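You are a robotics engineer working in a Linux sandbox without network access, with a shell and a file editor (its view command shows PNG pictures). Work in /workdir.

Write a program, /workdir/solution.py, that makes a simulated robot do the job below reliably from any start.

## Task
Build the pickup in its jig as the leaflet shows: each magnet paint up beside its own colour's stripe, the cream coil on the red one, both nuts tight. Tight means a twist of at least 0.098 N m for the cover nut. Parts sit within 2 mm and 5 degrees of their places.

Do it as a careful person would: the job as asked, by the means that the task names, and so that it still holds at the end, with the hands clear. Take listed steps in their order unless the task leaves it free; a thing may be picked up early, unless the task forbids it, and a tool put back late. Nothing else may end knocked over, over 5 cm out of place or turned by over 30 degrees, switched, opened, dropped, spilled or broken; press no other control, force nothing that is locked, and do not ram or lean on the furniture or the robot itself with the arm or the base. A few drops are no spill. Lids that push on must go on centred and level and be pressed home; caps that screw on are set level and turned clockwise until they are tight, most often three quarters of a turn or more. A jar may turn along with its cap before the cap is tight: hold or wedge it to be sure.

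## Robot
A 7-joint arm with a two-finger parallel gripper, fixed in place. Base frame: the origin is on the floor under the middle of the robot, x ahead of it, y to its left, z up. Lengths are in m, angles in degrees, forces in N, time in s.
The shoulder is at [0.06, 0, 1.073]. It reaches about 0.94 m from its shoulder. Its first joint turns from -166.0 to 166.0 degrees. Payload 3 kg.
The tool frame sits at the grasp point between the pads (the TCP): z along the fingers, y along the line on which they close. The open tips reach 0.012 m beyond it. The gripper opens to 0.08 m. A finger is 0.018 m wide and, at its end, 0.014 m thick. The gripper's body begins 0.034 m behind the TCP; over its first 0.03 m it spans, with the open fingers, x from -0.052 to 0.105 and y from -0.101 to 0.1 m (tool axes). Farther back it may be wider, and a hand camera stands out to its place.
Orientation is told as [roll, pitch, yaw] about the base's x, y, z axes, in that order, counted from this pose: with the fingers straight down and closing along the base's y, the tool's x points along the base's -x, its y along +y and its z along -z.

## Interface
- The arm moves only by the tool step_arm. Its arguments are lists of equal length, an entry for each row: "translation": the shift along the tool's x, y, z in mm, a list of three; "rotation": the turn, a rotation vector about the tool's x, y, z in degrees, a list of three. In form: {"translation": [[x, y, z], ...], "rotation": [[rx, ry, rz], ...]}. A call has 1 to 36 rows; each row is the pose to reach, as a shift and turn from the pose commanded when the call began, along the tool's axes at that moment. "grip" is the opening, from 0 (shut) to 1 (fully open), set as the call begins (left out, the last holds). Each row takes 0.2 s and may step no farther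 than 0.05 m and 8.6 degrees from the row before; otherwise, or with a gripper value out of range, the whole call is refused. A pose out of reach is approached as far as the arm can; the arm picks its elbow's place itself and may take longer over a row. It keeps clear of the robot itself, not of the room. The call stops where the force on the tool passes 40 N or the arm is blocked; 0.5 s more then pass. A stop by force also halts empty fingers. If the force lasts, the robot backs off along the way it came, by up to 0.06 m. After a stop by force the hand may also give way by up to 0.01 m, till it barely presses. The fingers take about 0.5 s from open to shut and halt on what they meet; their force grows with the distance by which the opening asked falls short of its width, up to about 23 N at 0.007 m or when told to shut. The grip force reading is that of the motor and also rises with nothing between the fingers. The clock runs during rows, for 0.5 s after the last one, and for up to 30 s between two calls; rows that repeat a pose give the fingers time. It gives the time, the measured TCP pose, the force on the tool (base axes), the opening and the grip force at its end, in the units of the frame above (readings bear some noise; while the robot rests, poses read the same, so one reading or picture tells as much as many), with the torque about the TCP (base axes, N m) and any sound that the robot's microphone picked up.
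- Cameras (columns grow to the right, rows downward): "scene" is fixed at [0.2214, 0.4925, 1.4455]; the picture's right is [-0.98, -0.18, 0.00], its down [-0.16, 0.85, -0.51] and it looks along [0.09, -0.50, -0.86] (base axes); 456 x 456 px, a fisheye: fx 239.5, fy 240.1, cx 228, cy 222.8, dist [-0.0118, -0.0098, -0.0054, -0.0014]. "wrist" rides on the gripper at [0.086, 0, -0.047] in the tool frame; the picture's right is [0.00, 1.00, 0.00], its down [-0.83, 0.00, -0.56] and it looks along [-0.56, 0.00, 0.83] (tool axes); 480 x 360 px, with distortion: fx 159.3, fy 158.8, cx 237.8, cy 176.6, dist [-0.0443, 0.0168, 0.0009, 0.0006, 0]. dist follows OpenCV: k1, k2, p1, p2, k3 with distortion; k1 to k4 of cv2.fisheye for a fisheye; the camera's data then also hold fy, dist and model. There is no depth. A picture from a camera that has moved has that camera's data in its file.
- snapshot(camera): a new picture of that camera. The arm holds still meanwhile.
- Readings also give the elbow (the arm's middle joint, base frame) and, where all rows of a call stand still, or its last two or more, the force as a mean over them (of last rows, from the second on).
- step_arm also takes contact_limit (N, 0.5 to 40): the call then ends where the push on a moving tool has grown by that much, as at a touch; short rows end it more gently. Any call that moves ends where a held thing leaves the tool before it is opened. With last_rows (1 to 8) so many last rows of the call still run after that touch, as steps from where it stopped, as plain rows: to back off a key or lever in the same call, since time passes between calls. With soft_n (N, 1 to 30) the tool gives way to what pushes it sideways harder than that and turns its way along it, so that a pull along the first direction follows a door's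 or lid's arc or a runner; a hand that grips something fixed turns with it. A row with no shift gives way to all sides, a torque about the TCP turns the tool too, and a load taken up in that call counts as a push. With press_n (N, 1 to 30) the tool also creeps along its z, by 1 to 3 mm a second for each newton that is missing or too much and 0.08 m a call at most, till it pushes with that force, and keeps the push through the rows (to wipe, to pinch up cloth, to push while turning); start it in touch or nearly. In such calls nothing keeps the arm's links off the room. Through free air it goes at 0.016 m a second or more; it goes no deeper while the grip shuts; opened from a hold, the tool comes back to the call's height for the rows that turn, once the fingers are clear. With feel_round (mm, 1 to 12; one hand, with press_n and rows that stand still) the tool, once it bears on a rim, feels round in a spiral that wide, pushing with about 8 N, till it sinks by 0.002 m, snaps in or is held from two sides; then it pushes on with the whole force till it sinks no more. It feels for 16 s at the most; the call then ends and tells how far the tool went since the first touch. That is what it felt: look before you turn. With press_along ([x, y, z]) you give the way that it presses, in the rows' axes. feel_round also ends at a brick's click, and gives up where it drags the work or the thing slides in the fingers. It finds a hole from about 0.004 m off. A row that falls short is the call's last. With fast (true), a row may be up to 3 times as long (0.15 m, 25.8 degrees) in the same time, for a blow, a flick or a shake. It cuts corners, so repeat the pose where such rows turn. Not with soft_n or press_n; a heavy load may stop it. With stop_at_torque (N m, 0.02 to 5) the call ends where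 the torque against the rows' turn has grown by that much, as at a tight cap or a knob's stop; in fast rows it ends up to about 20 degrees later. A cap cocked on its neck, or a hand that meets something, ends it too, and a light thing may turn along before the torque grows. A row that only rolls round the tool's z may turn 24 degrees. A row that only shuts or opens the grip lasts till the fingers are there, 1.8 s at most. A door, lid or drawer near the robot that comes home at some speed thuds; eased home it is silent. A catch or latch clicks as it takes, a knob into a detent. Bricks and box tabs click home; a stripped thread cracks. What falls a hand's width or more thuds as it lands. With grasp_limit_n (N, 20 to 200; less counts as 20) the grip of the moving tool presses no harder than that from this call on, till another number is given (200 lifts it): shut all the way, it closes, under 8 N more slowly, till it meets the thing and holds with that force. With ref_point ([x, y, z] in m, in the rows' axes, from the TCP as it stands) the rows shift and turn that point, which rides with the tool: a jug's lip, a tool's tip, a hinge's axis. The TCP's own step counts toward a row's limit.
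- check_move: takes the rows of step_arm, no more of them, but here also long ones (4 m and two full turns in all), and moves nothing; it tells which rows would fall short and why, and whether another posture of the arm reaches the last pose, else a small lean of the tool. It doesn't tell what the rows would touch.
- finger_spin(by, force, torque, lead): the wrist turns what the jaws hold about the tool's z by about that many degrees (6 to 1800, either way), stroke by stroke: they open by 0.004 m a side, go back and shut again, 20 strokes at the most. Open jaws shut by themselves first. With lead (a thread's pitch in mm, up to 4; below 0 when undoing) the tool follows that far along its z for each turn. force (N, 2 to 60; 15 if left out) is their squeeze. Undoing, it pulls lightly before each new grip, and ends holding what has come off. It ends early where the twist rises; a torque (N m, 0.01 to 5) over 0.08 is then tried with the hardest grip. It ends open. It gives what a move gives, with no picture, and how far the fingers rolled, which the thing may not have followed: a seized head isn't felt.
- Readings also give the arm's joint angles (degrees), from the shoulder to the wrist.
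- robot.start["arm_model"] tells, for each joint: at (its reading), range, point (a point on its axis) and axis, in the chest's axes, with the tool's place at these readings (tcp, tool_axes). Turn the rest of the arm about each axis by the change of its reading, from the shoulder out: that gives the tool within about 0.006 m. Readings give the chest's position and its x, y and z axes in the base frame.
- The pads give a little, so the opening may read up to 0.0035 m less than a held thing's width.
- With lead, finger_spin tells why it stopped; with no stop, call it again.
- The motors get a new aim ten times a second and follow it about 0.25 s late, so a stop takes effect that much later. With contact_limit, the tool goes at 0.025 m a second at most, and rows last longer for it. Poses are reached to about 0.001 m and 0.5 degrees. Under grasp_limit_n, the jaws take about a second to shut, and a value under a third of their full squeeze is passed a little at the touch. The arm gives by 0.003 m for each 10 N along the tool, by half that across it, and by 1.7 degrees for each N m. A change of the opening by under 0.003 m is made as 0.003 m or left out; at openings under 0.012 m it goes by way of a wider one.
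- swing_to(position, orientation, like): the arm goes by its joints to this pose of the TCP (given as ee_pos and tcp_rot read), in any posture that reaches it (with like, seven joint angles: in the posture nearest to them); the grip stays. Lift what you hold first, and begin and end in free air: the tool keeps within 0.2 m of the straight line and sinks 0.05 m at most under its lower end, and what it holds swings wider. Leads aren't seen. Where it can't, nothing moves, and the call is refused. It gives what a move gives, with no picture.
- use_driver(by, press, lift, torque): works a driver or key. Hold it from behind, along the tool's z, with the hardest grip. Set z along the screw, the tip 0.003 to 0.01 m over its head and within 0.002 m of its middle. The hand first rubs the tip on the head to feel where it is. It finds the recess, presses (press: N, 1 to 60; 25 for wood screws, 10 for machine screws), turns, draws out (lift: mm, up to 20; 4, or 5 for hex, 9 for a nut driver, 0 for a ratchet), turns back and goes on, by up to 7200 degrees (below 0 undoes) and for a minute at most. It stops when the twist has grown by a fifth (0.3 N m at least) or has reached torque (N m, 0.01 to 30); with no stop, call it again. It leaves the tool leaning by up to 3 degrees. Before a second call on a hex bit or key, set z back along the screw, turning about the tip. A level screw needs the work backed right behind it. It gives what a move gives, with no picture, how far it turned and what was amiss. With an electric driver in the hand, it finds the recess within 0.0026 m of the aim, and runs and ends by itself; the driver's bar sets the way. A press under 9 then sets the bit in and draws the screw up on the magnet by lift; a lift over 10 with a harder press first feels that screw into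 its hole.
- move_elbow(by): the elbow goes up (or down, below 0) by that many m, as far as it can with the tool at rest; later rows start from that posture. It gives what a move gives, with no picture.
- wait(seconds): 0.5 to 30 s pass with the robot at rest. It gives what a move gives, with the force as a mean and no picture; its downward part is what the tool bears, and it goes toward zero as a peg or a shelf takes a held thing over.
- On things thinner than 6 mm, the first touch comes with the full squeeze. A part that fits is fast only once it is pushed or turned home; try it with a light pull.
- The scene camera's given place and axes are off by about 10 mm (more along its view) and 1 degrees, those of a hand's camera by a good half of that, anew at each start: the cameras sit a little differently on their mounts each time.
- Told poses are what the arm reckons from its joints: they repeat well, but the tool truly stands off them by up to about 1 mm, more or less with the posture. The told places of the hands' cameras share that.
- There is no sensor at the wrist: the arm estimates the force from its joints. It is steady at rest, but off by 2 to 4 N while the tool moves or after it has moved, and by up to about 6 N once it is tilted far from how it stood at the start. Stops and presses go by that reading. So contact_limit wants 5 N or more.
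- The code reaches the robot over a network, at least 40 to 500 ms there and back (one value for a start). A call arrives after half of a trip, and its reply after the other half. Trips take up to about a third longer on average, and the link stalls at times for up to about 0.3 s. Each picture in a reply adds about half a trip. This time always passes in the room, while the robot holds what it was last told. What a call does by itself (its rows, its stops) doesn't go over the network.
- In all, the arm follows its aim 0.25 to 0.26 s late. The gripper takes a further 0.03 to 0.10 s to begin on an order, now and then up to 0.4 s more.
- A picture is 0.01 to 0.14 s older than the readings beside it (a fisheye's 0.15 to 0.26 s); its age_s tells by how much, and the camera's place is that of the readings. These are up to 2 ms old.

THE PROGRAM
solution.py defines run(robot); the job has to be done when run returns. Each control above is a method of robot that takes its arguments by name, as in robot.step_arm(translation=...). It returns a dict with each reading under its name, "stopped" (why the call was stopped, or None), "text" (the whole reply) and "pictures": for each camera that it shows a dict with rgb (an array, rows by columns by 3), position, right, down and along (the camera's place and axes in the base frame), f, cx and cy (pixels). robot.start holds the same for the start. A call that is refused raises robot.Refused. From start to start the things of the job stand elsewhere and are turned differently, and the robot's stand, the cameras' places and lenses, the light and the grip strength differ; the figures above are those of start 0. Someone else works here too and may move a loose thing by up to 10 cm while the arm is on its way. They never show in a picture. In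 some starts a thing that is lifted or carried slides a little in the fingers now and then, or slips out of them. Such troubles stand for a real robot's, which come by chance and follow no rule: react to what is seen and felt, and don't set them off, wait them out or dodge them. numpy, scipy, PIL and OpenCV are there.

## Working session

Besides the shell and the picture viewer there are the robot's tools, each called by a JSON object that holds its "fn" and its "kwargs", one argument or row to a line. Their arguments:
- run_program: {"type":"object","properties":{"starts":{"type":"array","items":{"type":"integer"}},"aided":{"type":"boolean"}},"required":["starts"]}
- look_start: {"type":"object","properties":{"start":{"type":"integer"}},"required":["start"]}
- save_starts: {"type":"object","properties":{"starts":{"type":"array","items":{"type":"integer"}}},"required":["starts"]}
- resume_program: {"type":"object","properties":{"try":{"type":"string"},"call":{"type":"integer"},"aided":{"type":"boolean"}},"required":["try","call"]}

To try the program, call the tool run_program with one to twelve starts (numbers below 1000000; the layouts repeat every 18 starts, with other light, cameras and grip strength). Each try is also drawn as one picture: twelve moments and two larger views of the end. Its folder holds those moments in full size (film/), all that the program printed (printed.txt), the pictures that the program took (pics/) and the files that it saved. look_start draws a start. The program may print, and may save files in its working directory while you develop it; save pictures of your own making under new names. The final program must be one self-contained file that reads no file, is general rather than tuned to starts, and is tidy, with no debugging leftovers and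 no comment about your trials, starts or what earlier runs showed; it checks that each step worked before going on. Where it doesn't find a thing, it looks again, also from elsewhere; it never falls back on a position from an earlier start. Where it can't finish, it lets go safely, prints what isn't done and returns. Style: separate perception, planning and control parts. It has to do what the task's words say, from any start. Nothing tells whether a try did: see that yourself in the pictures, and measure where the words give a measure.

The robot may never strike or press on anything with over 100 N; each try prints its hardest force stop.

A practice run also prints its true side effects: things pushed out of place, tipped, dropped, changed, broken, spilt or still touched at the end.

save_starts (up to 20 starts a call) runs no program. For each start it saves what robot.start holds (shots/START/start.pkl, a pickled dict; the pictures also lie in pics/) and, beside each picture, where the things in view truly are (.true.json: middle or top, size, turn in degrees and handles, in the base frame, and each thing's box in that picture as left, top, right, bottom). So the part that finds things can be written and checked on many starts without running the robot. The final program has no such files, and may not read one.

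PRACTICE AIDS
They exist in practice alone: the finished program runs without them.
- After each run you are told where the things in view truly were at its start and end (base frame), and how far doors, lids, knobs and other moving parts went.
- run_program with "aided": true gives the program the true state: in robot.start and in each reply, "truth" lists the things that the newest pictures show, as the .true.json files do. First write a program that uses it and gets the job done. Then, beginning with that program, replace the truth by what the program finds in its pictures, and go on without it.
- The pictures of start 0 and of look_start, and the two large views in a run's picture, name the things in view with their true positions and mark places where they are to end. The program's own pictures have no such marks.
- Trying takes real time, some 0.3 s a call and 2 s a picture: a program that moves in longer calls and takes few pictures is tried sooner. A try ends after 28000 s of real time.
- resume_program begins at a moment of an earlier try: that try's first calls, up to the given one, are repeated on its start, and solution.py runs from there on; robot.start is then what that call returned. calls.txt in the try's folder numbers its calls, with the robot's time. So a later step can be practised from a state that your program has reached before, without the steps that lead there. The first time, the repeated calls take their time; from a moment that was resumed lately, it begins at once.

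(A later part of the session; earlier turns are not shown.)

```bash
cd /workdir; sed -n '/SLIP at/h;$!d' /dev/null; awk '/fetch nut/{c++} c>=2' runs/031_start1025/trace.txt | cut -c1-230 | head -60; echo -----; grep -n "waited\|short\|40 N\|Setback" runs/031_*/trace.txt | grep -v slipped | cut -c1-260
```

```text
[985|360] fetch nut(61.0, 0, 25)
[985|360]  visit nut[225.  36. -12.]b2.02
[987|361]      seen nut 1 shown 1.00 moved [ 0.4 -0.5] 0.0 | true [-0.2  2.4 -0.5]  tilt 0
[989|362]       seen nut 2 shown 0.99 moved [-0.1  0.1] 0.0 | true [-0.1  2.3 -0.5]  tilt 0
[992|363]    lower off [-0.04 -0.13  0.16]
[994|364]     gap 14.8 grasp [ 0.   0.  16.3] tilt 0
[995|364] insert nut(61.0, 0, 25)
[996|364]  SLIP at [129.  16.  63.] from [224.  36.  16.] dt 2.8 rows 15
[996|364]    ! step_arm stopped in row 9: the held thing left the tool; the commanded pose is  F [0.6, 0.0, -3.1] gap 0.0 []
[996|364] Setback: the nut has slipped from the fingers
[996|364] recover
[999|364]  retrieve
[1020|374]      FOUND nut [193.  58.  -4.] askew tilt 63 bench False down False | true [ 0.5  2.2 -0.1] tilt 90 yaw 5
[1020|374]   lift_off
[1025|376]    lower off [ 0.34  0.3  -0.01]
[1028|377]    set_down
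[1030|378]       held nut [ 3.5  1.5 -2.2] tilt 90 vs 0 
[1032|379]        held nut [ 3.6  1.8 -2.1] tilt 90 vs 0 
[1032|379]     lower off [ 0.01 -0.11  0.17]
[1056|389]      FOUND nut [192.  61.  -6.] upright tilt 0 bench True down False | true [-0.7  1.8  2.5] tilt 90 yaw -46
[1056|389]   visit nut[192.  61. -12.]b3.00
[1058|390]       seen nut 1 shown 0.57 moved [ 0.2 -1.1] 0.0 | true [-0.9  2.9  2.5]  tilt 90
[1058|390]  look_over_bench
[1058|390]   straighten_arm
[1105|411]  [('magne', -168, 133, -12, 1.81), ('nut', 192, 61, -12, 1.6)]
[1105|411] fetch nut(61.0, 0, 25)
[1105|411]  visit nut[192.  61. -12.]b1.60
[1107|412]      seen nut 1 shown 0.43 moved [ 0.6 -1.2] 0.0 | true [-1.2  2.6  2.5]  tilt 90
[1109|413]       seen nut 2 shown 0.44 moved [1.1 2.4] 0.0 | true [-2.2  0.2  2.5]  tilt 90
[1112|414]    lower off [-0.34  0.17 -0.49]
[1114|415]     gap 14.6 grasp [ 0.   0.  16.3] tilt 0
[1115|415] insert nut(61.0, 0, 25)
[1117|416]    held nut [ 5.7 -1.2 -1.9] tilt 90 vs 0 
[1119|417]     held nut [ 5.7 -1.3 -1.9] tilt 90 vs 0 
[1119|417]  lower off [-0.16 -0.06  0.61]
[1119|417]  screw
[1120|417]     ! finger_spin the grip shut on nothing F [-1.0, 0.5, -1.8] gap 0.0031 ['fingers rolled: 240.0', 'strokes: 2', 'stopped: the grip shut on nothing']
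[1121|417]     ! finger_spin  F [1.4, 0.6, -2.5] gap 0.0097 ['fingers rolled: 720.0', 'strokes: 5']
[1122|417]     ! finger_spin  F [-0.9, 2.6, -0.4] gap 0.0097 ['fingers rolled: 720.0', 'strokes: 5']
[1123|417]     ! finger_spin  F [1.5, 0.0, -0.6] gap 0.0095 ['fingers rolled: 720.0', 'strokes: 5']
[1128|417]   wring 0
[1132|417]   wring 0
[1135|417]      ! step_arm stopped in row 2: the torque grew by the amount asked; the commanded p F [-0.1, -0.7, -2.6] gap 0.0029 []
[1136|417]   wring 1
[1143|418]      ! step_arm stopped in row 10: the force on the tool changed by as much as was ask F [0.6, 0.1, -0.1] gap 0.0 []
[1144|419]   lower off [0.64 0.29 2.79]
[1144|419]  touch 0.3
[1156|423] tick_off nut(61.0, 0, 25)
[1160|423] The pickup is built.
-----
runs/031_start1023/trace.txt:102:[270|105]     waited [0.1 0.  0. ] [38.3, 35.0, -22.3, 117.0, 24.9, 32.6, 21.3]
runs/031_start1023/trace.txt:162:[409|154]     waited [-0.1  0.  -0.1] [62.6, 24.8, 18.9, 132.9, -19.9, 24.2, -21.4]
runs/031_start1023/trace.txt:164:[412|155]      waited [ 0.  -0.1 -0.1] [60.1, 23.4, 16.6, 140.4, -22.5, 17.8, -22.5]
runs/031_start1023/trace.txt:168:[420|158]     waited [ 0.  -0.1  0.1] [60.8, 24.8, 15.6, 140.0, -23.7, 16.8, -21.7]
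runs/031_start1023/trace.txt:176:[442|164]    waited [ 0.1  0.1 -0.1] [48.1, 37.9, 8.7, 99.8, -37.7, 53.8, -53.2]
runs/031_start1023/trace.txt:180:[447|166]     waited [-0.2  0.   0. ] [49.5, 21.2, 21.3, 140.1, -21.8, 20.9, -29.7]
runs/031_start1023/trace.txt:182:[450|167]      waited [ 0.1 -0.1  0. ] [46.7, 20.8, 18.2, 145.7, -25.0, 15.2, -31.6]
runs/031_start1023/trace.txt:186:[458|170]     waited [0.1 0.  0.1] [47.6, 22.2, 16.8, 145.4, -26.4, 14.2, -30.6]
runs/031_start1023/trace.txt:291:[836|321]     waited [-0.3  0.1 -0.1] [48.8, 72.2, 37.7, 51.3, -39.5, 66.0, -85.1]
runs/031_start1023/trace.txt:294:[839|322]       waited [0.1 0.  0.1] [47.7, 69.3, 27.3, 57.5, -30.0, 52.5, -0.9]
runs/031_start1023/trace.txt:298:[847|325]      waited [0.1 0.  0.1] [48.2, 70.7, 26.9, 56.1, -29.8, 52.3, -1.2]
runs/031_start1023/trace.txt:300:[849|325]      waited [0.  0.1 0. ] [51.9, 54.3, 17.9, 84.3, -28.9, 39.9, 53.2]
runs/031_start1023/trace.txt:304:[855|327]       waited [0.1 0.  0. ] [51.7, 52.3, 18.3, 85.1, -28.2, 40.9, 52.8]
runs/031_start1023/trace.txt:306:[858|327]     waited [-0.1  0.   0. ] [49.0, 65.6, 32.4, 62.6, -34.2, 59.7, -23.2]
runs/031_start1023/trace.txt:308:[861|328]      waited [0.1 0.  0.1] [41.4, 60.1, 33.4, 78.1, -36.9, 52.0, -21.3]
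runs/031_start1023/trace.txt:312:[869|331]     waited [0. 0. 0.] [41.8, 60.9, 32.9, 77.7, -37.0, 51.4, -21.3]
runs/031_start1023/trace.txt:340:[927|349]     waited [ 0.   0.1 -0.1] [-64.3, 64.7, 49.8, 143.5, -16.2, -23.6, -69.7]
runs/031_start1023/trace.txt:379:[1012|379]     waited [0.  0.1 0.2] [18.3, 64.8, 14.2, 62.7, -15.6, 53.8, -41.4]
runs/031_start1024/trace.txt:43:[147|61]      waited [0. 0. 0.] [69.6, 70.6, 9.9, 52.1, -17.0, 47.1, -66.1]
runs/031_start1024/trace.txt:64:[190|75]     waited [0. 0. 0.] [61.7, 31.2, -25.3, 118.6, 21.9, 34.9, 64.1]
runs/031_start1024/trace.txt:66:[193|76]     waited [ 0.1 -0.3 -0.1] [55.9, -1.2, -14.5, 135.0, -27.4, 37.1, -106.7]
runs/031_start1024/trace.txt:67:[195|76]     waited [-0.1  0.  -0.2] [30.6, 30.3, 7.2, 143.6, -2.1, -18.2, -189.2]
runs/031_start1024/trace.txt:70:[198|77]      waited [0.1 0.2 0.5] [103.5, 58.1, -68.8, 116.2, 67.2, 61.8, 13.5]
runs/031_start1024/trace.txt:71:[200|77]      waited [-0.1  0.   0. ] [101.9, 65.7, -64.6, 113.9, 74.8, 58.4, 41.0]
runs/031_start1024/trace.txt:75:[208|80]     waited [-0.1  0.1  0.1] [101.1, 66.8, -63.9, 113.0, 75.6, 58.2, 40.7]
runs/031_start1024/trace.txt:89:[238|89] Setback: the cream coil isn't where it was seen
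runs/031_start1025/trace.txt:5:[32|14]     waited [0.  0.1 0. ] [65.9, 40.0, 1.5, 86.1, -0.9, 54.1, 22.2]
runs/031_start1025/trace.txt:6:[45|20]     waited [ 0.1  0.  -0.2] [42.5, 33.7, -10.2, 97.6, 7.5, 49.6, -16.2]
runs/031_start1025/trace.txt:7:[48|21]     waited [ 0.1 -0.4 -0.2] [28.0, 45.2, -12.4, 78.0, 10.4, 58.1, -31.7]
runs/031_start1025/trace.txt:8:[57|25]     waited [ 0.1 -0.2 -0.1] [15.3, 26.1, -24.0, 89.6, 11.2, 66.9, -56.3]
runs/031_start1025/trace.txt:9:[60|26]     waited [ 0.   0.2 -0.1] [19.2, 50.6, -16.3, 47.1, 12.5, 84.0, -38.0]
runs/031_start1025/trace.txt:77:[213|82]     waited [ 0.  -0.2 -0.1] [4.5, 26.6, 7.9, 129.1, -7.5, 25.0, -79.5]
runs/031_start1025/trace.txt:79:[216|83]     waited [ 0.   0.1 -0.1] [31.0, 31.7, -12.5, 123.1, -31.5, 35.4, -50.5]
runs/031_start1025/trace.txt:86:[226|87]      waited [0. 0. 0.] [17.5, 30.6, -6.3, 127.1, -20.7, 24.9, -66.8]
runs/031_start1025/trace.txt:88:[228|87]      waited [ 0.   0.  -0.2] [10.2, 28.7, -3.2, 133.3, -33.2, 13.4, -95.0]
runs/031_start1025/trace.txt:92:[234|89]       waited [0.  0.  0.1] [9.7, 25.8, -2.4, 134.3, -33.1, 15.1, -95.8]
runs/031_start1025/trace.txt:94:[237|89]     waited [0. 0. 0.] [-5.0, 23.7, 14.4, 135.4, -15.3, 22.3, -112.7]
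runs/031_start1025/trace.txt:96:[240|90]     waited [-0.1  0.1  0. ] [38.1, 27.8, -26.2, 136.6, -59.1, 11.2, -61.4]
runs/031_start1025/trace.txt:99:[243|91]      waited [0.1 0.  0. ] [31.1, 31.2, -21.3, 128.0, 27.1, 25.2, 32.8]
runs/031_start1025/trace.txt:103:[251|94]     waited [0. 0. 0.] [32.0, 32.1, -22.0, 127.7, 29.0, 25.0, 31.5]
runs/031_start1025/trace.txt:165:[426|160]     waited [0.  0.  0.1] [37.1, 38.7, 27.9, 110.9, -29.0, 36.9, -21.8]
runs/031_start1025/trace.txt:205:[527|195]    waited [ 0.2 -0.3  0. ] [15.7, 32.4, 25.0, 114.1, -55.9, 47.8, -54.8]
runs/031_start1025/trace.txt:224:[566|209]      waited [0. 0. 0.] [9.6, 53.3, 37.1, 94.3, -41.5, 46.9, -69.8]
runs/031_start1025/trace.txt:228:[574|212]     waited [ 0.  -0.1  0.1] [10.0, 54.0, 36.5, 94.1, -41.8, 46.1, -69.6]
runs/031_start1025/trace.txt:349:[928|345]    waited [-0.2  0.2 -0.1] [48.0, 17.6, 3.4, 134.7, -44.4, 39.0, -46.3]
runs/031_start1025/trace.txt:354:[935|348]     waited [-0.1  0.1 -0.2] [38.8, 58.5, 2.9, 64.5, -3.0, 57.0, -18.6]
runs/031_start1027/trace.txt:31:[113|50]     waited [-0.1 -0.1  0.1] [54.0, 29.4, 6.7, 123.3, -6.8, 27.5, -65.6]
runs/031_start1027/trace.txt:32:[116|50]     waited [ 0.1 -0.1 -0.1] [51.4, 30.5, 6.4, 124.7, -7.4, 25.2, -68.9]
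runs/031_start1027/trace.txt:36:[125|52]    waited [0.  0.  0.1] [68.0, 19.9, -6.4, 130.0, -31.4, 43.5, -44.9]
runs/031_start1027/trace.txt:37:[127|52]    waited [0. 0. 0.] [68.0, 19.9, -6.4, 130.0, -31.4, 43.5, -44.9]
runs/031_start1027/trace.txt:38:[130|53]    waited [-0.4  0.2  0. ] [73.9, 26.5, -0.2, 118.1, -26.7, 52.1, -38.9]
runs/031_start1027/trace.txt:39:[133|54]    waited [ 0.2  0.  -0.2] [72.0, 37.9, -2.6, 98.7, -24.3, 57.7, -47.0]
runs/031_start1027/trace.txt:40:[136|55]    waited [ 0.2 -0.1  0.1] [64.7, 31.4, -5.7, 110.9, -28.1, 48.8, -52.2]
runs/031_start1027/trace.txt:45:[139|56]     waited [-0.1  0.  -0.1] [70.7, 44.7, 11.2, 94.0, -11.5, 42.3, -48.8]
runs/031_start1027/trace.txt:46:[139|56]     short [ 6. 10. -0.] 2 turn 81 57 rows 15 [70.7, 44.7, 11.2, 94.0, -11.5, 42.3, -48.8] []
runs/031_start1027/trace.txt:47:[139|56] Setback: the arm fell short of its aim
runs/031_start1027/trace.txt:51:[166|65]     waited [ 0.2 -0.3  0. ] [30.3, 33.1, 4.8, 97.9, -3.2, 48.9, -8.9]
runs/031_start1027/trace.txt:52:[175|69]     waited [ 0.2 -0.3  0.1] [15.5, 0.8, -6.0, 122.4, 0.4, 56.6, -35.9]
runs/031_start1027/trace.txt:53:[178|70]     waited [-0.1  0.2 -0.4] [24.7, 48.9, -2.3, 49.0, 1.9, 82.0, -22.4]
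runs/031_start1027/trace.txt:69:[208|84] Setback: the red magnet stops short of its seat
runs/031_start1027/trace.txt:145:[405|157]     waited [-0.3  0.  -0.1] [67.5, 50.0, 33.8, 94.7, -36.8, 46.8, -17.1]
runs/031_start1027/trace.txt:147:[408|158]      waited [0.  0.1 0. ] [62.8, 46.5, 33.1, 103.8, -38.2, 41.2, -17.5]
runs/031_start1027/trace.txt:151:[416|161]     waited [0. 0. 0.] [63.2, 47.3, 32.4, 103.7, -38.7, 40.4, -17.2]
runs/031_start1027/trace.txt:176:[476|181]     waited [ 0.1  0.  -0.1] [49.7, 56.2, 15.4, 73.1, -16.4, 52.4, 38.2]
runs/031_start1027/trace.txt:191:[511|193]     waited [-0.3  0.  -0.4] [36.2, 20.8, 38.0, 146.9, -40.3, 20.1, -9.7]
runs/031_start1027/trace.txt:193:[514|194]      waited [ 0.1 -0.1 -0.1] [35.0, 19.6, 32.5, 152.2, -46.3, 14.6, -9.2]
runs/031_start1027/trace.txt:197:[522|197]     waited [0. 0. 0.] [35.7, 21.7, 31.0, 151.1, -50.8, 14.4, -5.8]
runs/031_start1027/trace.txt:208:[548|205]     waited [-0.2  0.  -0.1] [67.7, 72.1, 41.1, 54.4, -43.8, 65.8, -61.8]
runs/031_start1027/trace.txt:210:[551|206]      waited [0.  0.  0.1] [64.8, 70.6, 36.5, 57.8, -40.1, 61.7, -35.6]
runs/031_start1027/trace.txt:214:[559|209]     waited [-0.1  0.   0. ] [65.2, 71.6, 36.0, 57.1, -40.0, 61.2, -35.8]
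runs/031_start1027/trace.txt:224:[586|217]    waited [-0.2  0.   0.1] [18.2, -8.5, 40.4, 129.7, 6.5, 55.9, 9.2]
runs/031_start1027/trace.txt:241:[624|229]     waited [-0.1  0.   0. ] [51.3, 25.6, 33.0, 136.1, -33.0, 25.7, -22.5]
runs/031_start1027/trace.txt:253:[653|238]    waited [-0.3  0.1 -0.1] [49.7, 28.8, 25.5, 117.9, -41.1, 57.2, -31.4]
runs/031_start1027/trace.txt:257:[660|241]     waited [-0.1  0.1  0. ] [43.8, 44.2, 30.6, 102.5, -32.3, 42.1, -42.5]
runs/031_start1027/trace.txt:269:[689|250]    waited [-0.3  0.1  0. ] [46.9, 29.7, 28.6, 117.6, -43.1, 58.5, -29.8]
runs/031_start1027/trace.txt:270:[692|251]    waited [ 0.   0.1 -0.1] [48.8, 41.3, 25.3, 97.1, -44.0, 65.2, -37.5]
runs/031_start1027/trace.txt:274:[697|253]     waited [0. 0. 0.] [63.3, 44.4, 18.5, 96.7, -19.5, 42.0, 47.1]
runs/031_start1027/trace.txt:277:[700|254]       waited [0.  0.  0.1] [62.4, 43.6, 20.9, 101.6, -16.7, 43.0, 46.9]
runs/031_start1027/trace.txt:280:[705|256]       ! step_arm stopped in row 1: the force on the tool passed its limit at 40 N (the  F [0.9, -0.9, 4.1] gap 0.0081 []
runs/031_start1027/trace.txt:400:[947|332]      waited [0. 0. 0.] [41.5, 28.3, 9.5, 126.8, -10.4, 26.1, 14.3]
runs/031_start1027/trace.txt:402:[952|332]      waited [0. 0. 0.] [41.0, 28.3, 9.9, 127.0, -11.2, 25.7, 15.1]
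runs/031_start1033/trace.txt:5:[28|12]     waited [-0.1  0.1  0. ] [92.7, 34.4, 2.2, 95.8, -2.1, 49.7, 51.1]
runs/031_start1033/trace.txt:6:[33|14]     waited [ 0.2  0.  -0.1] [80.4, 59.5, 1.2, 48.8, -1.4, 71.5, 36.7]
runs/031_start1033/trace.txt:7:[58|26]     waited [ 0.   0.1 -0.2] [36.3, 49.7, -17.2, 49.0, 13.1, 82.5, -21.4]
runs/031_start1033/trace.txt:8:[69|31]      waited [0.1 0.  0.2] [74.8, 49.4, -3.0, 78.4, -21.9, 66.0, -50.7]
runs/031_start1033/trace.txt:17:[84|37]     waited [0.1 0.  0. ] [63.3, 52.6, -5.1, 83.1, 5.0, 44.1, -17.5]
runs/031_start1033/trace.txt:38:[128|53]    waited [0.  0.2 0.2] [56.1, 39.1, 7.9, 109.0, -8.9, 32.0, -64.9]
runs/031_start1033/trace.txt:45:[142|57]     waited [-0.1  0.   0.1] [53.1, 36.0, 8.5, 111.4, -9.6, 33.0, -66.6]
runs/031_start1033/trace.txt:50:[154|61]     waited [ 0.   0.1 -0.1] [76.9, 64.8, 6.3, 55.8, -7.2, 59.7, -28.9]
runs/031_start1033/trace.txt:52:[157|62]      waited [0.  0.  0.1] [73.8, 55.8, 6.5, 75.4, -7.7, 49.2, -29.7]
runs/031_start1033/trace.txt:56:[165|65]     waited [ 0.  -0.1  0. ] [73.7, 56.7, 6.6, 74.9, -7.9, 48.8, -29.5]
runs/031_start1033/trace.txt:58:[167|65]    waited [0. 0. 0.] [52.5, 36.1, 9.3, 113.8, -11.7, 31.1, -64.3]
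runs/031_start1033/trace.txt:62:[173|67]     waited [0.  0.  0.1] [53.0, 34.5, 8.8, 114.3, -10.2, 31.8, -65.4]
runs/031_start1033/trace.txt:63:[176|67]     waited [0. 0. 0.] [53.1, 35.1, 8.7, 114.1, -10.4, 31.3, -65.3]
runs/031_start1033/trace.txt:67:[183|69]     waited [0.  0.  0.1] [52.5, 33.8, 9.4, 114.5, -10.5, 32.4, -65.3]
runs/031_start1033/trace.txt:68:[186|69]    waited [0.  0.  0.1] [68.0, 27.8, -2.7, 116.9, -30.2, 49.0, -45.9]
runs/031_start1033/trace.txt:69:[188|69]    waited [0. 0. 0.] [68.0, 27.8, -2.7, 116.9, -30.1, 49.0, -45.9]
runs/031_start1033/trace.txt:70:[191|70]    waited [ 0.5 -0.4  0. ] [74.4, 35.2, 2.2, 103.3, -26.8, 58.5, -40.3]
runs/031_start1033/trace.txt:71:[194|71]    waited [0.1 0.  0. ] [72.7, 49.5, -0.1, 78.1, -24.0, 66.9, -49.2]
runs/031_start1033/trace.txt:76:[199|73]     waited [-0.1  0.   0. ] [72.1, 69.7, 13.2, 47.5, -14.3, 64.0, -58.9]
runs/031_start1033/trace.txt:78:[202|74]      waited [0.  0.  0.1] [69.8, 63.8, 8.9, 60.8, -10.0, 56.2, -32.3]
runs/031_start1033/trace.txt:82:[210|77]     waited [ 0.1 -0.1  0. ] [70.0, 65.0, 8.9, 59.5, -10.1, 56.4, -32.2]
runs/031_start1033/trace.txt:84:[212|77]    waited [ 0.  -0.1  0. ] [50.6, 39.0, 11.1, 108.3, -13.7, 33.9, -63.9]
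runs/031_start1033/trace.txt:88:[218|79]     waited [0.  0.  0.1] [51.2, 37.2, 10.5, 108.5, -12.1, 35.3, -65.0]
runs/031_start1033/trace.txt:89:[221|79]     waited [0.  0.1 0. ] [51.3, 38.3, 10.3, 108.3, -12.5, 34.3, -64.8]
runs/031_start1033/trace.txt:93:[228|81]     waited [ 0.1 -0.1  0.1] [50.3, 37.2, 11.3, 108.6, -12.1, 35.1, -65.3]
runs/031_start1033/trace.txt:94:[234|82]    waited [0. 0. 0.] [72.4, 35.2, 4.4, 103.4, -28.4, 58.6, -39.5]
runs/031_start1033/trace.txt:95:[237|83]    waited [ 1.  -0.8 -0.1] [71.0, 49.2, 2.2, 78.5, -26.1, 66.9, -48.4]
runs/031_start1033/trace.txt:101:[244|86]     waited [0. 0. 0.] [73.6, 22.4, -9.2, 139.7, -54.9, 27.1, -41.6]
runs/031_start1033/trace.txt:107:[254|90]     waited [ 0.3 -0.1 -0.9] [37.0, 24.9, 13.4, 141.0, -21.1, 15.5, -89.1]
runs/031_start1033/trace.txt:150:[379|140]         waited [0.  0.1 0. ] [56.4, 23.1, -22.2, 139.6, 24.5, 20.8, -17.2]
runs/031_start1033/trace.txt:152:[382|140]         waited [-0.1  0.1 -0.1] [63.9, 22.9, -34.5, 140.4, -55.8, 6.9, -76.6]
runs/031_start1033/trace.txt:153:[385|141]         waited [-0.1  0.1 -0.1] [66.5, 26.0, -22.1, 128.2, -29.9, 31.8, -62.2]
runs/031_start1033/trace.txt:154:[388|142]         waited [-0.1  0.   0. ] [74.2, 20.8, -23.6, 136.3, -32.3, 31.9, -54.4]
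runs/031_start1033/trace.txt:155:[391|143]         waited [0.  0.  0.1] [75.7, 13.0, -27.7, 148.4, -42.2, 28.6, -47.4]
runs/031_start1033/trace.txt:156:[394|144]         waited [0. 0. 0.] [70.3, 11.7, -33.3, 151.6, -50.8, 23.8, -49.3]
runs/031_start1033/trace.txt:157:[397|145]         waited [0. 0. 0.] [65.3, 18.8, -33.0, 143.2, -42.1, 21.5, -61.2]
runs/031_start1033/trace.txt:160:[400|146]        waited [ 0.   0.  -0.1] [13.3, 16.4, 13.2, 148.5, -14.1, 16.3, -180.1]
runs/031_start1033/trace.txt:162:[403|147]        waited [0.  0.1 0. ] [23.3, 25.8, -0.2, 158.8, -14.4, -29.0, -182.5]
runs/031_start1033/trace.txt:166:[406|148]     waited [0.1 0.  0. ] [10.8, 16.7, 15.3, 148.5, -15.0, 16.1, -180.0]
runs/031_start1033/trace.txt:168:[409|149]     waited [0.  0.1 0. ] [28.0, 26.0, -5.9, 158.4, -19.9, -29.4, -177.1]
runs/031_start1033/trace.txt:172:[412|150]       waited [ 0.   0.  -0.1] [-107.3, -17.4, 128.9, 110.6, 14.1, 96.1, -2.2]
runs/031_start1033/trace.txt:173:[414|150]       waited [ 0.   0.1 -0.1] [-116.6, -33.8, 134.2, 135.3, 90.0, 63.6, 27.5]
runs/031_start1033/trace.txt:177:[422|153]      waited [-0.1  0.1  0. ] [-118.2, -37.6, 136.4, 133.8, 92.6, 64.1, 25.9]
runs/031_start1033/trace.txt:179:[424|153]      waited [-0.1  0.1 -0.1] [-87.6, 3.1, 136.3, 132.6, -46.5, 68.8, -52.9]
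runs/031_start1033/trace.txt:180:[426|153]      waited [ 0.  -0.1 -0.1] [-98.0, -34.9, 143.7, 134.4, -48.0, 29.6, -39.9]
runs/031_start1033/trace.txt:184:[432|155]       waited [0.  0.  0.1] [-96.4, -32.2, 142.1, 135.5, -47.6, 31.2, -41.4]
runs/031_start1033/trace.txt:186:[435|155]     waited [0.  0.1 0. ] [-122.3, -20.9, 163.3, 140.9, 17.5, 19.8, -109.5]
runs/031_start1033/trace.txt:188:[438|156]     waited [0.  0.1 0. ] [-85.0, -35.1, 134.4, 140.3, -0.9, 18.0, -79.8]
runs/031_start1033/trace.txt:191:[441|157]      waited [-0.1  0.  -0.2] [-108.8, -29.7, 146.9, 136.4, 42.0, 23.9, -132.6]
runs/031_start1033/trace.txt:195:[449|160]     waited [-0.1  0.   0.1] [-106.3, -31.7, 144.8, 135.5, 46.2, 24.9, -135.3]
runs/031_start1033/trace.txt:197:[451|160]    waited [0.1 0.  0. ] [-83.0, -41.0, 144.7, 112.3, 37.6, 38.6, -96.9]
runs/031_start1033/trace.txt:201:[457|162]     waited [ 0.1 -0.1  0.1] [-81.7, -39.4, 143.0, 112.8, 36.5, 40.1, -96.3]
runs/031_start1033/trace.txt:202:[460|162]     waited [0. 0. 0.] [-82.3, -40.6, 143.8, 112.4, 37.5, 39.3, -96.9]
runs/031_start1033/trace.txt:314:[724|255] Setback: the pole piece isn't where it was seen
runs/031_start1033/trace.txt:332:[760|267]     waited [0.1 0.  0. ] [66.4, 71.1, 32.6, 51.1, -34.0, 65.2, -145.8]
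runs/031_start1033/trace.txt:335:[763|268]       waited [-0.1  0.  -0.1] [74.1, 75.4, 15.3, 43.4, -15.5, 51.0, -4.4]
runs/031_start1033/trace.txt:339:[771|271]      waited [0.  0.  0.1] [74.6, 77.8, 15.2, 40.3, -15.3, 51.6, -4.8]
runs/031_start1033/trace.txt:341:[773|271]      waited [-0.1  0.   0. ] [91.9, 52.5, -0.6, 85.5, -14.9, 34.7, 59.0]
runs/031_start1033/trace.txt:345:[779|273]       waited [ 0.1 -0.1  0. ] [91.4, 50.4, 0.0, 86.3, -14.5, 36.2, 58.3]
runs/031_start1033/trace.txt:347:[782|273]     waited [0.  0.1 0.3] [79.2, 64.2, 23.1, 60.6, -24.1, 59.5, -31.8]
runs/031_start1033/trace.txt:349:[785|274]      waited [ 0.1 -0.1  0.1] [73.5, 57.8, 23.0, 76.3, -25.1, 50.9, -31.5]
runs/031_start1033/trace.txt:353:[793|277]     waited [0.  0.1 0.1] [73.7, 58.8, 22.7, 75.9, -25.3, 50.3, -31.5]
runs/031_start1033/trace.txt:361:[815|283]    waited [0.1 0.1 0. ] [61.0, 51.1, 16.2, 76.8, -36.1, 71.0, -44.0]
runs/031_start1033/trace.txt:365:[820|285]     waited [0.1 0.1 0.1] [52.3, 52.1, 25.5, 87.1, -27.5, 47.0, -46.8]
runs/031_start1033/trace.txt:371:[830|289]      waited [0. 0. 0.] [53.3, 52.2, 21.0, 88.8, -30.2, 47.8, -42.6]
runs/031_start1033/trace.txt:383:[849|295]     waited [ 0.1 -0.1  0.2] [10.6, 78.7, 68.8, 143.5, -146.6, 90.4, 118.9]
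runs/031_start1033/trace.txt:384:[851|295]     waited [0.1 0.1 0. ] [11.0, 80.6, 66.9, 142.5, -149.0, 90.5, 118.6]
runs/031_start1033/trace.txt:387:[857|297]      waited [0. 0. 0.] [9.4, 80.9, 69.2, 144.0, -147.9, 91.6, 117.1]
runs/031_start1033/trace.txt:389:[860|297]     waited [0. 0. 0.] [16.6, 73.8, 74.6, 119.4, -82.7, 69.0, -1.2]
runs/031_start1033/trace.txt:391:[863|298]      waited [ 0.  -0.1  0. ] [9.4, 72.5, 72.2, 125.4, -85.1, 65.8, -2.7]
runs/031_start1033/trace.txt:395:[871|301]     waited [0. 0. 0.] [9.7, 73.1, 71.3, 125.1, -86.0, 65.4, -2.5]
runs/031_start1033/trace.txt:403:[891|306]    waited [0.1 0.1 0. ] [23.9, 66.6, 69.7, 98.2, -76.4, 91.9, -19.3]
runs/031_start1033/trace.txt:424:[936|322] Setback: the nut isn't where it was seen
runs/031_start1036/trace.txt:111:[331|132]     waited [0.  0.1 0. ] [58.9, 18.3, -19.8, 149.0, -70.3, 19.5, -36.2]
runs/031_start1036/trace.txt:117:[341|136]     waited [0.  0.  0.1] [51.1, 20.8, -15.5, 149.0, 26.6, 11.7, 45.9]
runs/031_start1036/trace.txt:140:[392|152]    waited [0.  0.1 0.1] [40.8, 26.4, -7.7, 119.5, -23.1, 49.7, -39.1]
runs/031_start1036/trace.txt:141:[394|152]    waited [0. 0. 0.] [40.8, 26.4, -7.7, 119.5, -23.1, 49.7, -39.1]
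runs/031_start1036/trace.txt:142:[397|153]    waited [-0.1  0.1 -0.1] [45.7, 36.0, -2.9, 101.5, -19.3, 60.5, -34.7]
runs/031_start1036/trace.txt:160:[438|168]     waited [-0.1  0.   0. ] [44.9, 64.3, 21.1, 59.7, -22.8, 58.6, -98.6]
runs/031_start1036/trace.txt:162:[441|169]      waited [ 0.   0.  -0.1] [49.2, 72.0, 9.9, 45.5, -10.8, 62.4, -33.0]
runs/031_start1036/trace.txt:166:[449|172]     waited [0.  0.  0.1] [49.4, 73.9, 9.8, 43.4, -10.8, 62.6, -33.2]
runs/031_start1036/trace.txt:178:[477|181]      waited [-0.4 -0.2 -0.8] [38.5, 28.5, -6.3, 129.0, 8.1, 21.8, 25.1]
runs/031_start1036/trace.txt:182:[485|184]     waited [0.  0.  0.1] [38.2, 29.7, -6.0, 128.6, 8.3, 20.9, 25.0]
runs/031_start1036/trace.txt:194:[513|193]      waited [-0.1  0.1 -0.1] [2.6, 44.9, 22.2, 100.9, -25.3, 38.2, -126.4]
runs/031_start1036/trace.txt:198:[521|196]     waited [0.  0.  0.1] [2.9, 46.0, 21.9, 100.6, -25.8, 37.5, -126.0]
runs/031_start1036/trace.txt:206:[538|200]    waited [0. 0. 0.] [32.6, 26.1, 0.7, 119.2, -27.7, 51.1, -36.2]
runs/031_start1036/trace.txt:207:[540|200]    waited [0. 0. 0.] [32.6, 26.1, 0.7, 119.2, -27.7, 51.1, -36.2]
runs/031_start1036/trace.txt:211:[549|204]     waited [0. 0. 0.] [39.5, 32.8, 16.8, 118.4, -19.4, 30.5, -35.0]
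runs/031_start1036/trace.txt:213:[552|205]      waited [ 0.1 -0.1  0. ] [35.8, 31.4, 15.7, 124.4, -20.6, 25.7, -37.6]
runs/031_start1036/trace.txt:217:[560|208]     waited [0.1 0.  0.1] [36.2, 32.8, 15.1, 123.9, -21.3, 24.8, -37.1]
runs/031_start1036/trace.txt:222:[569|210]     waited [ 0.   0.  -0.1] [15.7, 30.6, 13.1, 119.4, -13.7, 30.5, -51.8]
runs/031_start1036/trace.txt:226:[576|212]     waited [-0.1  0.   0.1] [15.1, 29.1, 13.7, 119.8, -13.2, 31.6, -52.1]
runs/031_start1036/trace.txt:227:[579|212]    waited [0. 0. 0.] [29.0, 26.3, 4.6, 118.7, -29.8, 52.6, -35.1]
runs/031_start1036/trace.txt:228:[581|212]    waited [0.  0.1 0. ] [29.0, 26.3, 4.6, 118.7, -29.8, 52.6, -35.1]
runs/031_start1036/trace.txt:229:[588|215]    waited [ 0.1 -0.3  0.2] [25.6, 37.9, 4.0, 98.6, -29.1, 58.9, -42.8]
runs/031_start1036/trace.txt:233:[591|216]     waited [ 0.   0.  -0.1] [21.6, 58.2, -5.0, 67.6, 5.3, 53.2, 30.3]
runs/031_start1036/trace.txt:235:[594|217]      waited [0. 0. 0.] [20.0, 52.0, 0.4, 82.6, -0.6, 44.4, 5.4]
runs/031_start1036/trace.txt:239:[602|220]     waited [-0.1  0.   0.1] [20.0, 53.1, 0.5, 82.1, -0.6, 43.7, 5.4]
runs/031_start1036/trace.txt:253:[638|233]        waited [-0.1  0.   0.2] [11.6, 45.6, -4.1, 100.3, 2.7, 22.5, 6.7]
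runs/031_start1036/trace.txt:254:[641|233]       waited [-0.1  0.2  0. ] [3.6, 45.3, 7.4, 95.0, -47.6, 28.2, -101.8]
runs/031_start1036/trace.txt:255:[644|234]       waited [-0.1  0.2 -0.1] [16.3, 50.0, 5.2, 82.1, -38.2, 50.3, -75.1]
runs/031_start1036/trace.txt:256:[647|235]       waited [0.  0.1 0.1] [20.3, 50.1, 3.3, 79.5, -28.6, 64.0, -51.7]
runs/031_start1036/trace.txt:257:[650|236]       waited [ 0.  -0.1  0. ] [16.7, 40.8, 2.0, 96.5, -30.9, 55.5, -51.3]
runs/031_start1036/trace.txt:258:[653|237]       waited [ 0.  -0.1  0. ] [12.1, 43.4, 0.6, 92.3, -31.0, 54.6, -57.1]
runs/031_start1036/trace.txt:259:[656|238]       waited [0.  0.1 0.1] [-0.7, 38.8, 5.0, 106.1, -51.1, 21.1, -101.6]
runs/031_start1036/trace.txt:262:[659|239]      waited [0. 0. 0.] [13.9, 48.3, -7.0, 85.0, 1.5, 29.8, 13.3]
runs/031_start1036/trace.txt:265:[664|241] Setback: the fingers shut to 0 mm on the pole piece
runs/031_start1036/trace.txt:267:[667|241]     waited [-0.1  0.1  0. ] [13.9, 46.6, -7.0, 86.0, 1.4, 30.3, 13.2]
runs/031_start1036/trace.txt:270:[670|241]      waited [-0.1 -0.1  0. ] [32.2, 14.7, -1.1, 126.6, 0.6, 38.7, 30.9]
runs/031_start1036/trace.txt:316:[820|298]     waited [0.  0.2 0.4] [63.8, 57.9, -10.3, 66.6, 10.2, 56.6, -52.8]
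runs/031_start1036/trace.txt:318:[823|299]      waited [0. 0. 0.] [61.6, 53.1, -10.0, 78.4, 10.2, 49.7, -56.6]
runs/031_start1036/trace.txt:320:[824|300] Setback: the pole piece isn't where it was seen
runs/031_start1036/trace.txt:325:[828|301]      waited [0. 0. 0.] [99.0, 50.4, -50.0, 121.7, -61.3, -1.2, -56.0]
runs/031_start1036/trace.txt:329:[836|304]     waited [ 0.  -0.1  0. ] [99.5, 52.5, -50.8, 121.0, -61.8, -3.0, -54.8]
runs/031_start1036/trace.txt:331:[838|304]     waited [ 0.1 -0.2  0.2] [92.2, 52.0, -17.4, 115.8, 91.9, -32.7, -18.9]
runs/031_start1036/trace.txt:332:[840|304]     waited [-0.2  0.1  0. ] [100.2, 60.3, -25.9, 106.6, 112.9, -30.4, -30.2]
runs/031_start1036/trace.txt:335:[846|306]      waited [-0.2  0.1  0. ] [102.9, 59.1, -29.4, 106.7, 118.7, -29.1, -36.0]
runs/031_start1036/trace.txt:337:[849|306]     waited [ 0.   0.  -0.1] [109.7, 56.1, -58.2, 110.5, 62.1, 52.8, -72.1]
runs/031_start1036/trace.txt:339:[852|307]      waited [0. 0. 0.] [110.6, 54.4, -57.7, 118.3, 65.4, 48.6, -78.2]
runs/031_start1036/trace.txt:343:[860|310]     waited [-0.1  0.   0. ] [109.4, 54.7, -56.0, 117.9, 65.6, 47.4, -78.4]
```

```bash
cd /workdir; wc -l src/*.py; cat bld.sh mk.sh; cat src/p8_arm.py
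```

```text
   101 src/p1_camera.py
   163 src/p2_view.py
   149 src/p3_edges.py
    78 src/p4_jig.py
   184 src/p5_parts.py
   223 src/p6_find.py
   209 src/p6_lost.py
   409 src/p7_plan.py
   194 src/p8_arm.py
   500 src/p9_job.py
    14 src/x_find.py
     1 src/x_mount.py
    18 src/x_nut.py
    93 src/x_phys.py
    39 src/x_survey.py
    28 src/x_t.py
    22 src/x_unhook.py
  2425 total
#!/bin/sh
cd /workdir; sh mk.sh; cat m.py dbg.py "$@" > solution.py
#!/bin/sh
cd /workdir; cat src/p[0-9]_*.py > m.py
# ======================================================================================
# Control: the arm
# ======================================================================================

class Setback(Exception):
    """A step didn't go as planned; the message tells what was seen or felt."""


class Missing(Setback):
    """A part isn't where it was last seen."""


class Astray(Setback):
    """A part isn't in the fingers or in its seat, but somewhere near `place`."""

    def __init__(self, message, kind, place):
        super().__init__(message)
        self.kind, self.place = kind, place


class Arm:
    """Moves the tool through poses given in the frame that the hand camera's readings define."""

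    def __init__(self, robot):
        self.robot = robot
        self.reply = robot.start
        self.mount = np.zeros(7)
        self.load = None    # the part in the fingers, in the tool's frame
        self.load_gap = 0.0
        self.snags = []     # poses that the tool didn't get to, or at which it didn't get its part
        self.aim = self.reading()
        self.offset = View(robot.start["pictures"]["wrist"]).tool.p - self.aim.p

    def reading(self):
        return Pose(np.array(self.reply["ee_pos"], float), turn("xyz", self.reply["tcp_rot"]) @ FINGERS_DOWN)

    @property
    def pose(self):
        """Where the tool is told to be."""
        return self.aim.shifted(self.offset)

    @property
    def gap(self):
        """The fingers' opening in mm."""
        return self.reply["finger_gap"] / MM

    def snapshot(self, camera="wrist"):
        picture = self.robot.snapshot(camera=camera)["pictures"][camera]
        return View(picture, self.mount, self.gap * MM) if camera == "wrist" else View(picture)

    def look(self):
        """A picture from rest in free air; it also tells how far the tool stands off its aim."""
        view = self.snapshot()
        error = view.tool.p - self.pose.p
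        self.offset = self.offset + error * max(0.5, 1 - 0.6 * MM / (np.linalg.norm(error) + 1e-9))
        return view

    def look_from(self, pose):
        self.move(reachable(pose, 12 * MM))
        return self.look()

    def follow(self, poses, **options):
        """Runs rows through the poses; False if the arm stopped on the way or fell short."""
        poses = [self.pose, *map(reachable, poses)]
        poses = [pose for start, end in zip(poses, poses[1:]) for pose in line(start, end, 0.045)]
        for first in range(0, len(poses), 36):
            aims = [pose.shifted(-self.offset) for pose in poses[first:first + 36]]
            rows = [self.aim.inverse() @ aim for aim in aims]
            self.reply = self.robot.step_arm(
                translation=[(row.p / MM).tolist() for row in rows],
                rotation=[Rotation.from_matrix(row.R).as_rotvec(degrees=True).tolist() for row in rows], **options)
            if not options and not self.reply["stopped"] and not self.is_at(aims[-1], 2.5):
                self.reply = self.robot.wait(seconds=1.5)
            arrived = not self.reply["stopped"] and self.is_at(aims[-1], 8)
            self.aim = aims[-1] if arrived else self.reading()
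            self.check_load()
            if not arrived:
                return False
        return True

    def is_at(self, aim, leeway):
        return np.linalg.norm(self.reading().p - aim.p) < leeway * MM and self.reading().angle_to(aim) < 3

    def check_load(self):
        if self.load and (self.gap < self.load_gap - 4 or "left the tool" in (self.reply["stopped"] or "")):
            load, self.load = self.load, None
            raise Astray(f"the {load.kind.name} has slipped from the fingers", load.kind, self.pose.at(load.pose.p))

    def go(self, poses, **options):
        if not self.follow(poses + poses[-1:], **options):
            self.snags.append(poses[-1])
            raise Setback(self.reply["stopped"] or "the arm fell short of its aim")

    def move(self, target, step=0.03, **options):
        self.go(line(self.pose, target, step), **options)

    def set_gap(self, gap):
        self.load = None
        self.follow([self.pose] * 3, grip=min(1.0, gap * MM / FULL_GAP))

    def grip(self, tool, opening, widths, name):
        """Goes down round a part and shuts the fingers on it; gives the tool's pose as it then is."""
        self.snags.append(tool)
        self.follow([tool.at_height(self.pose.p[2])] * 3, grip=opening * MM / FULL_GAP)
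        if self.lower(tool).tool.p[2] > tool.p[2] + 2 * MM:
            raise Setback(f"the fingers met something over the {name}")
        self.set_gap(0)
        if not widths[0] < self.gap < widths[1]:
            raise Setback(f"the fingers shut to {self.gap:.0f} mm on the {name}")
        self.snags.pop()
        self.load_gap = self.gap
        return self.snapshot().tool

    def lower(self, target, limit=8):
        """Goes slowly down to the target or to a touch, and gives the view from where it ends."""
        above = target.at_height(self.pose.p[2])
        if not self.follow(line(self.pose, above) + line(above, target, 3 * MM) + [target], contact_limit=limit):
            self.aim = target.shifted(-self.offset).at_height(self.aim.p[2])
        return self.snapshot()

    def feel_in(self):
        """Feels round with what the fingers hold till it sinks into or onto its place; gives the view from there."""
        self.follow([self.pose] * 3, press_n=6, feel_round=3)
        self.aim = self.reading()
        return self.snapshot()

    def spin_down(self):
        """Runs the nut between the fingers down its stud, by more than all its turns or till it keeps resisting."""
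        wrist, rolled, resisted = self.reply["joint angles"][6], 0, 0
        while rolled < 360 * NUT_TURNS and resisted < 2:
            self.reply = self.robot.finger_spin(by=720, force=15, torque=1.5 * NUT_TORQUE, lead=NUT_PITCH)
            self.aim = self.reading()
            if "hold nothing" in self.reply["text"]:
                raise Setback("there is no nut between the fingers")
            rolled += self.reply["fingers rolled"]
            resisted = resisted + 1 if self.reply["fingers rolled"] < 700 else 0
        self.roll(wrist - self.reply["joint angles"][6])

    def roll(self, angle, **options):
        """Turns the tool about its own axis, clockwise as seen from behind."""
        angles = np.linspace(0, angle, int(abs(angle) / 8) + 2)[1:]
        return self.follow([self.pose @ Pose.level([0, 0, 0], by) for by in angles], **options)

    def wring(self, start, opening, **options):
        """One tightening stroke with the hardest grip; True if the torque ends it."""
        self.move(start)
        self.set_gap(0)
        self.roll(90, **options)
        stopped = self.reply["stopped"] or ""
        self.set_gap(opening)
        return "torque" in stopped

    def screw(self, seated, opening):
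        """Screws a nut on till the pads slide round it; True if it then bears more than the torque asked."""
        start, self.load = self.pose.at_height(seated.p[2]), None
        self.spin_down()
        for _ in range(2):
            self.wring(start, opening)
        return any(self.wring(start, opening, stop_at_torque=1.15 * NUT_TORQUE) for _ in range(4))

    def swing(self, pose, joints):
        """Goes by the joints to a pose, in the posture nearest to `joints`; False where there is no such way."""
        angles = Rotation.from_matrix(pose.R @ FINGERS_DOWN).as_euler("xyz", degrees=True)
        try:
            self.reply = self.robot.swing_to(position=pose.p.tolist(), orientation=angles.tolist(),
                                             like=[float(angle) for angle in joints])
        except self.robot.Refused:
            return False
        self.aim = self.reading()
        return not self.reply["stopped"]

    def pose_at(self, joints):
        model = self.robot.start["arm_model"]
        pose = Pose(np.array(model["tcp"], float), np.array(model["tool_axes"], float).T)
        for at, point, axis, angle in reversed(list(zip(model["at"], model["point"], model["axis"], joints))):
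            spin = Rotation.from_rotvec(np.array(axis) / np.linalg.norm(axis) * (angle - at), degrees=True).as_matrix()
            pose = Pose(np.array(point) - spin @ point, spin) @ pose
        return pose.lifted(SHOULDER[2])

    def reach_out(self, target):
        """Takes the working posture, elbow up, at a pose high over the bench; if need be by way of standing tall."""
        way = bearing(target.p - SHOULDER)
        posture = np.array([way, 0, 0, 125, 0, 60, 0])
        if self.swing(target, posture):
            return
        folded = np.array(self.reply["joint angles"], float)
        postures = [folded, np.r_[folded[:3], 50, folded[4:]], np.array([way, -10, 0, 50, 0, 90, 0]), posture]
        for (before, after), share in product(zip(postures, postures[1:]), (1 / 3, 2 / 3, 1)):
            joints = before + (after - before) * share
            self.swing(self.pose_at(joints), joints)
        if not self.swing(target, posture):
            raise Setback("the arm finds no way over the bench")
```

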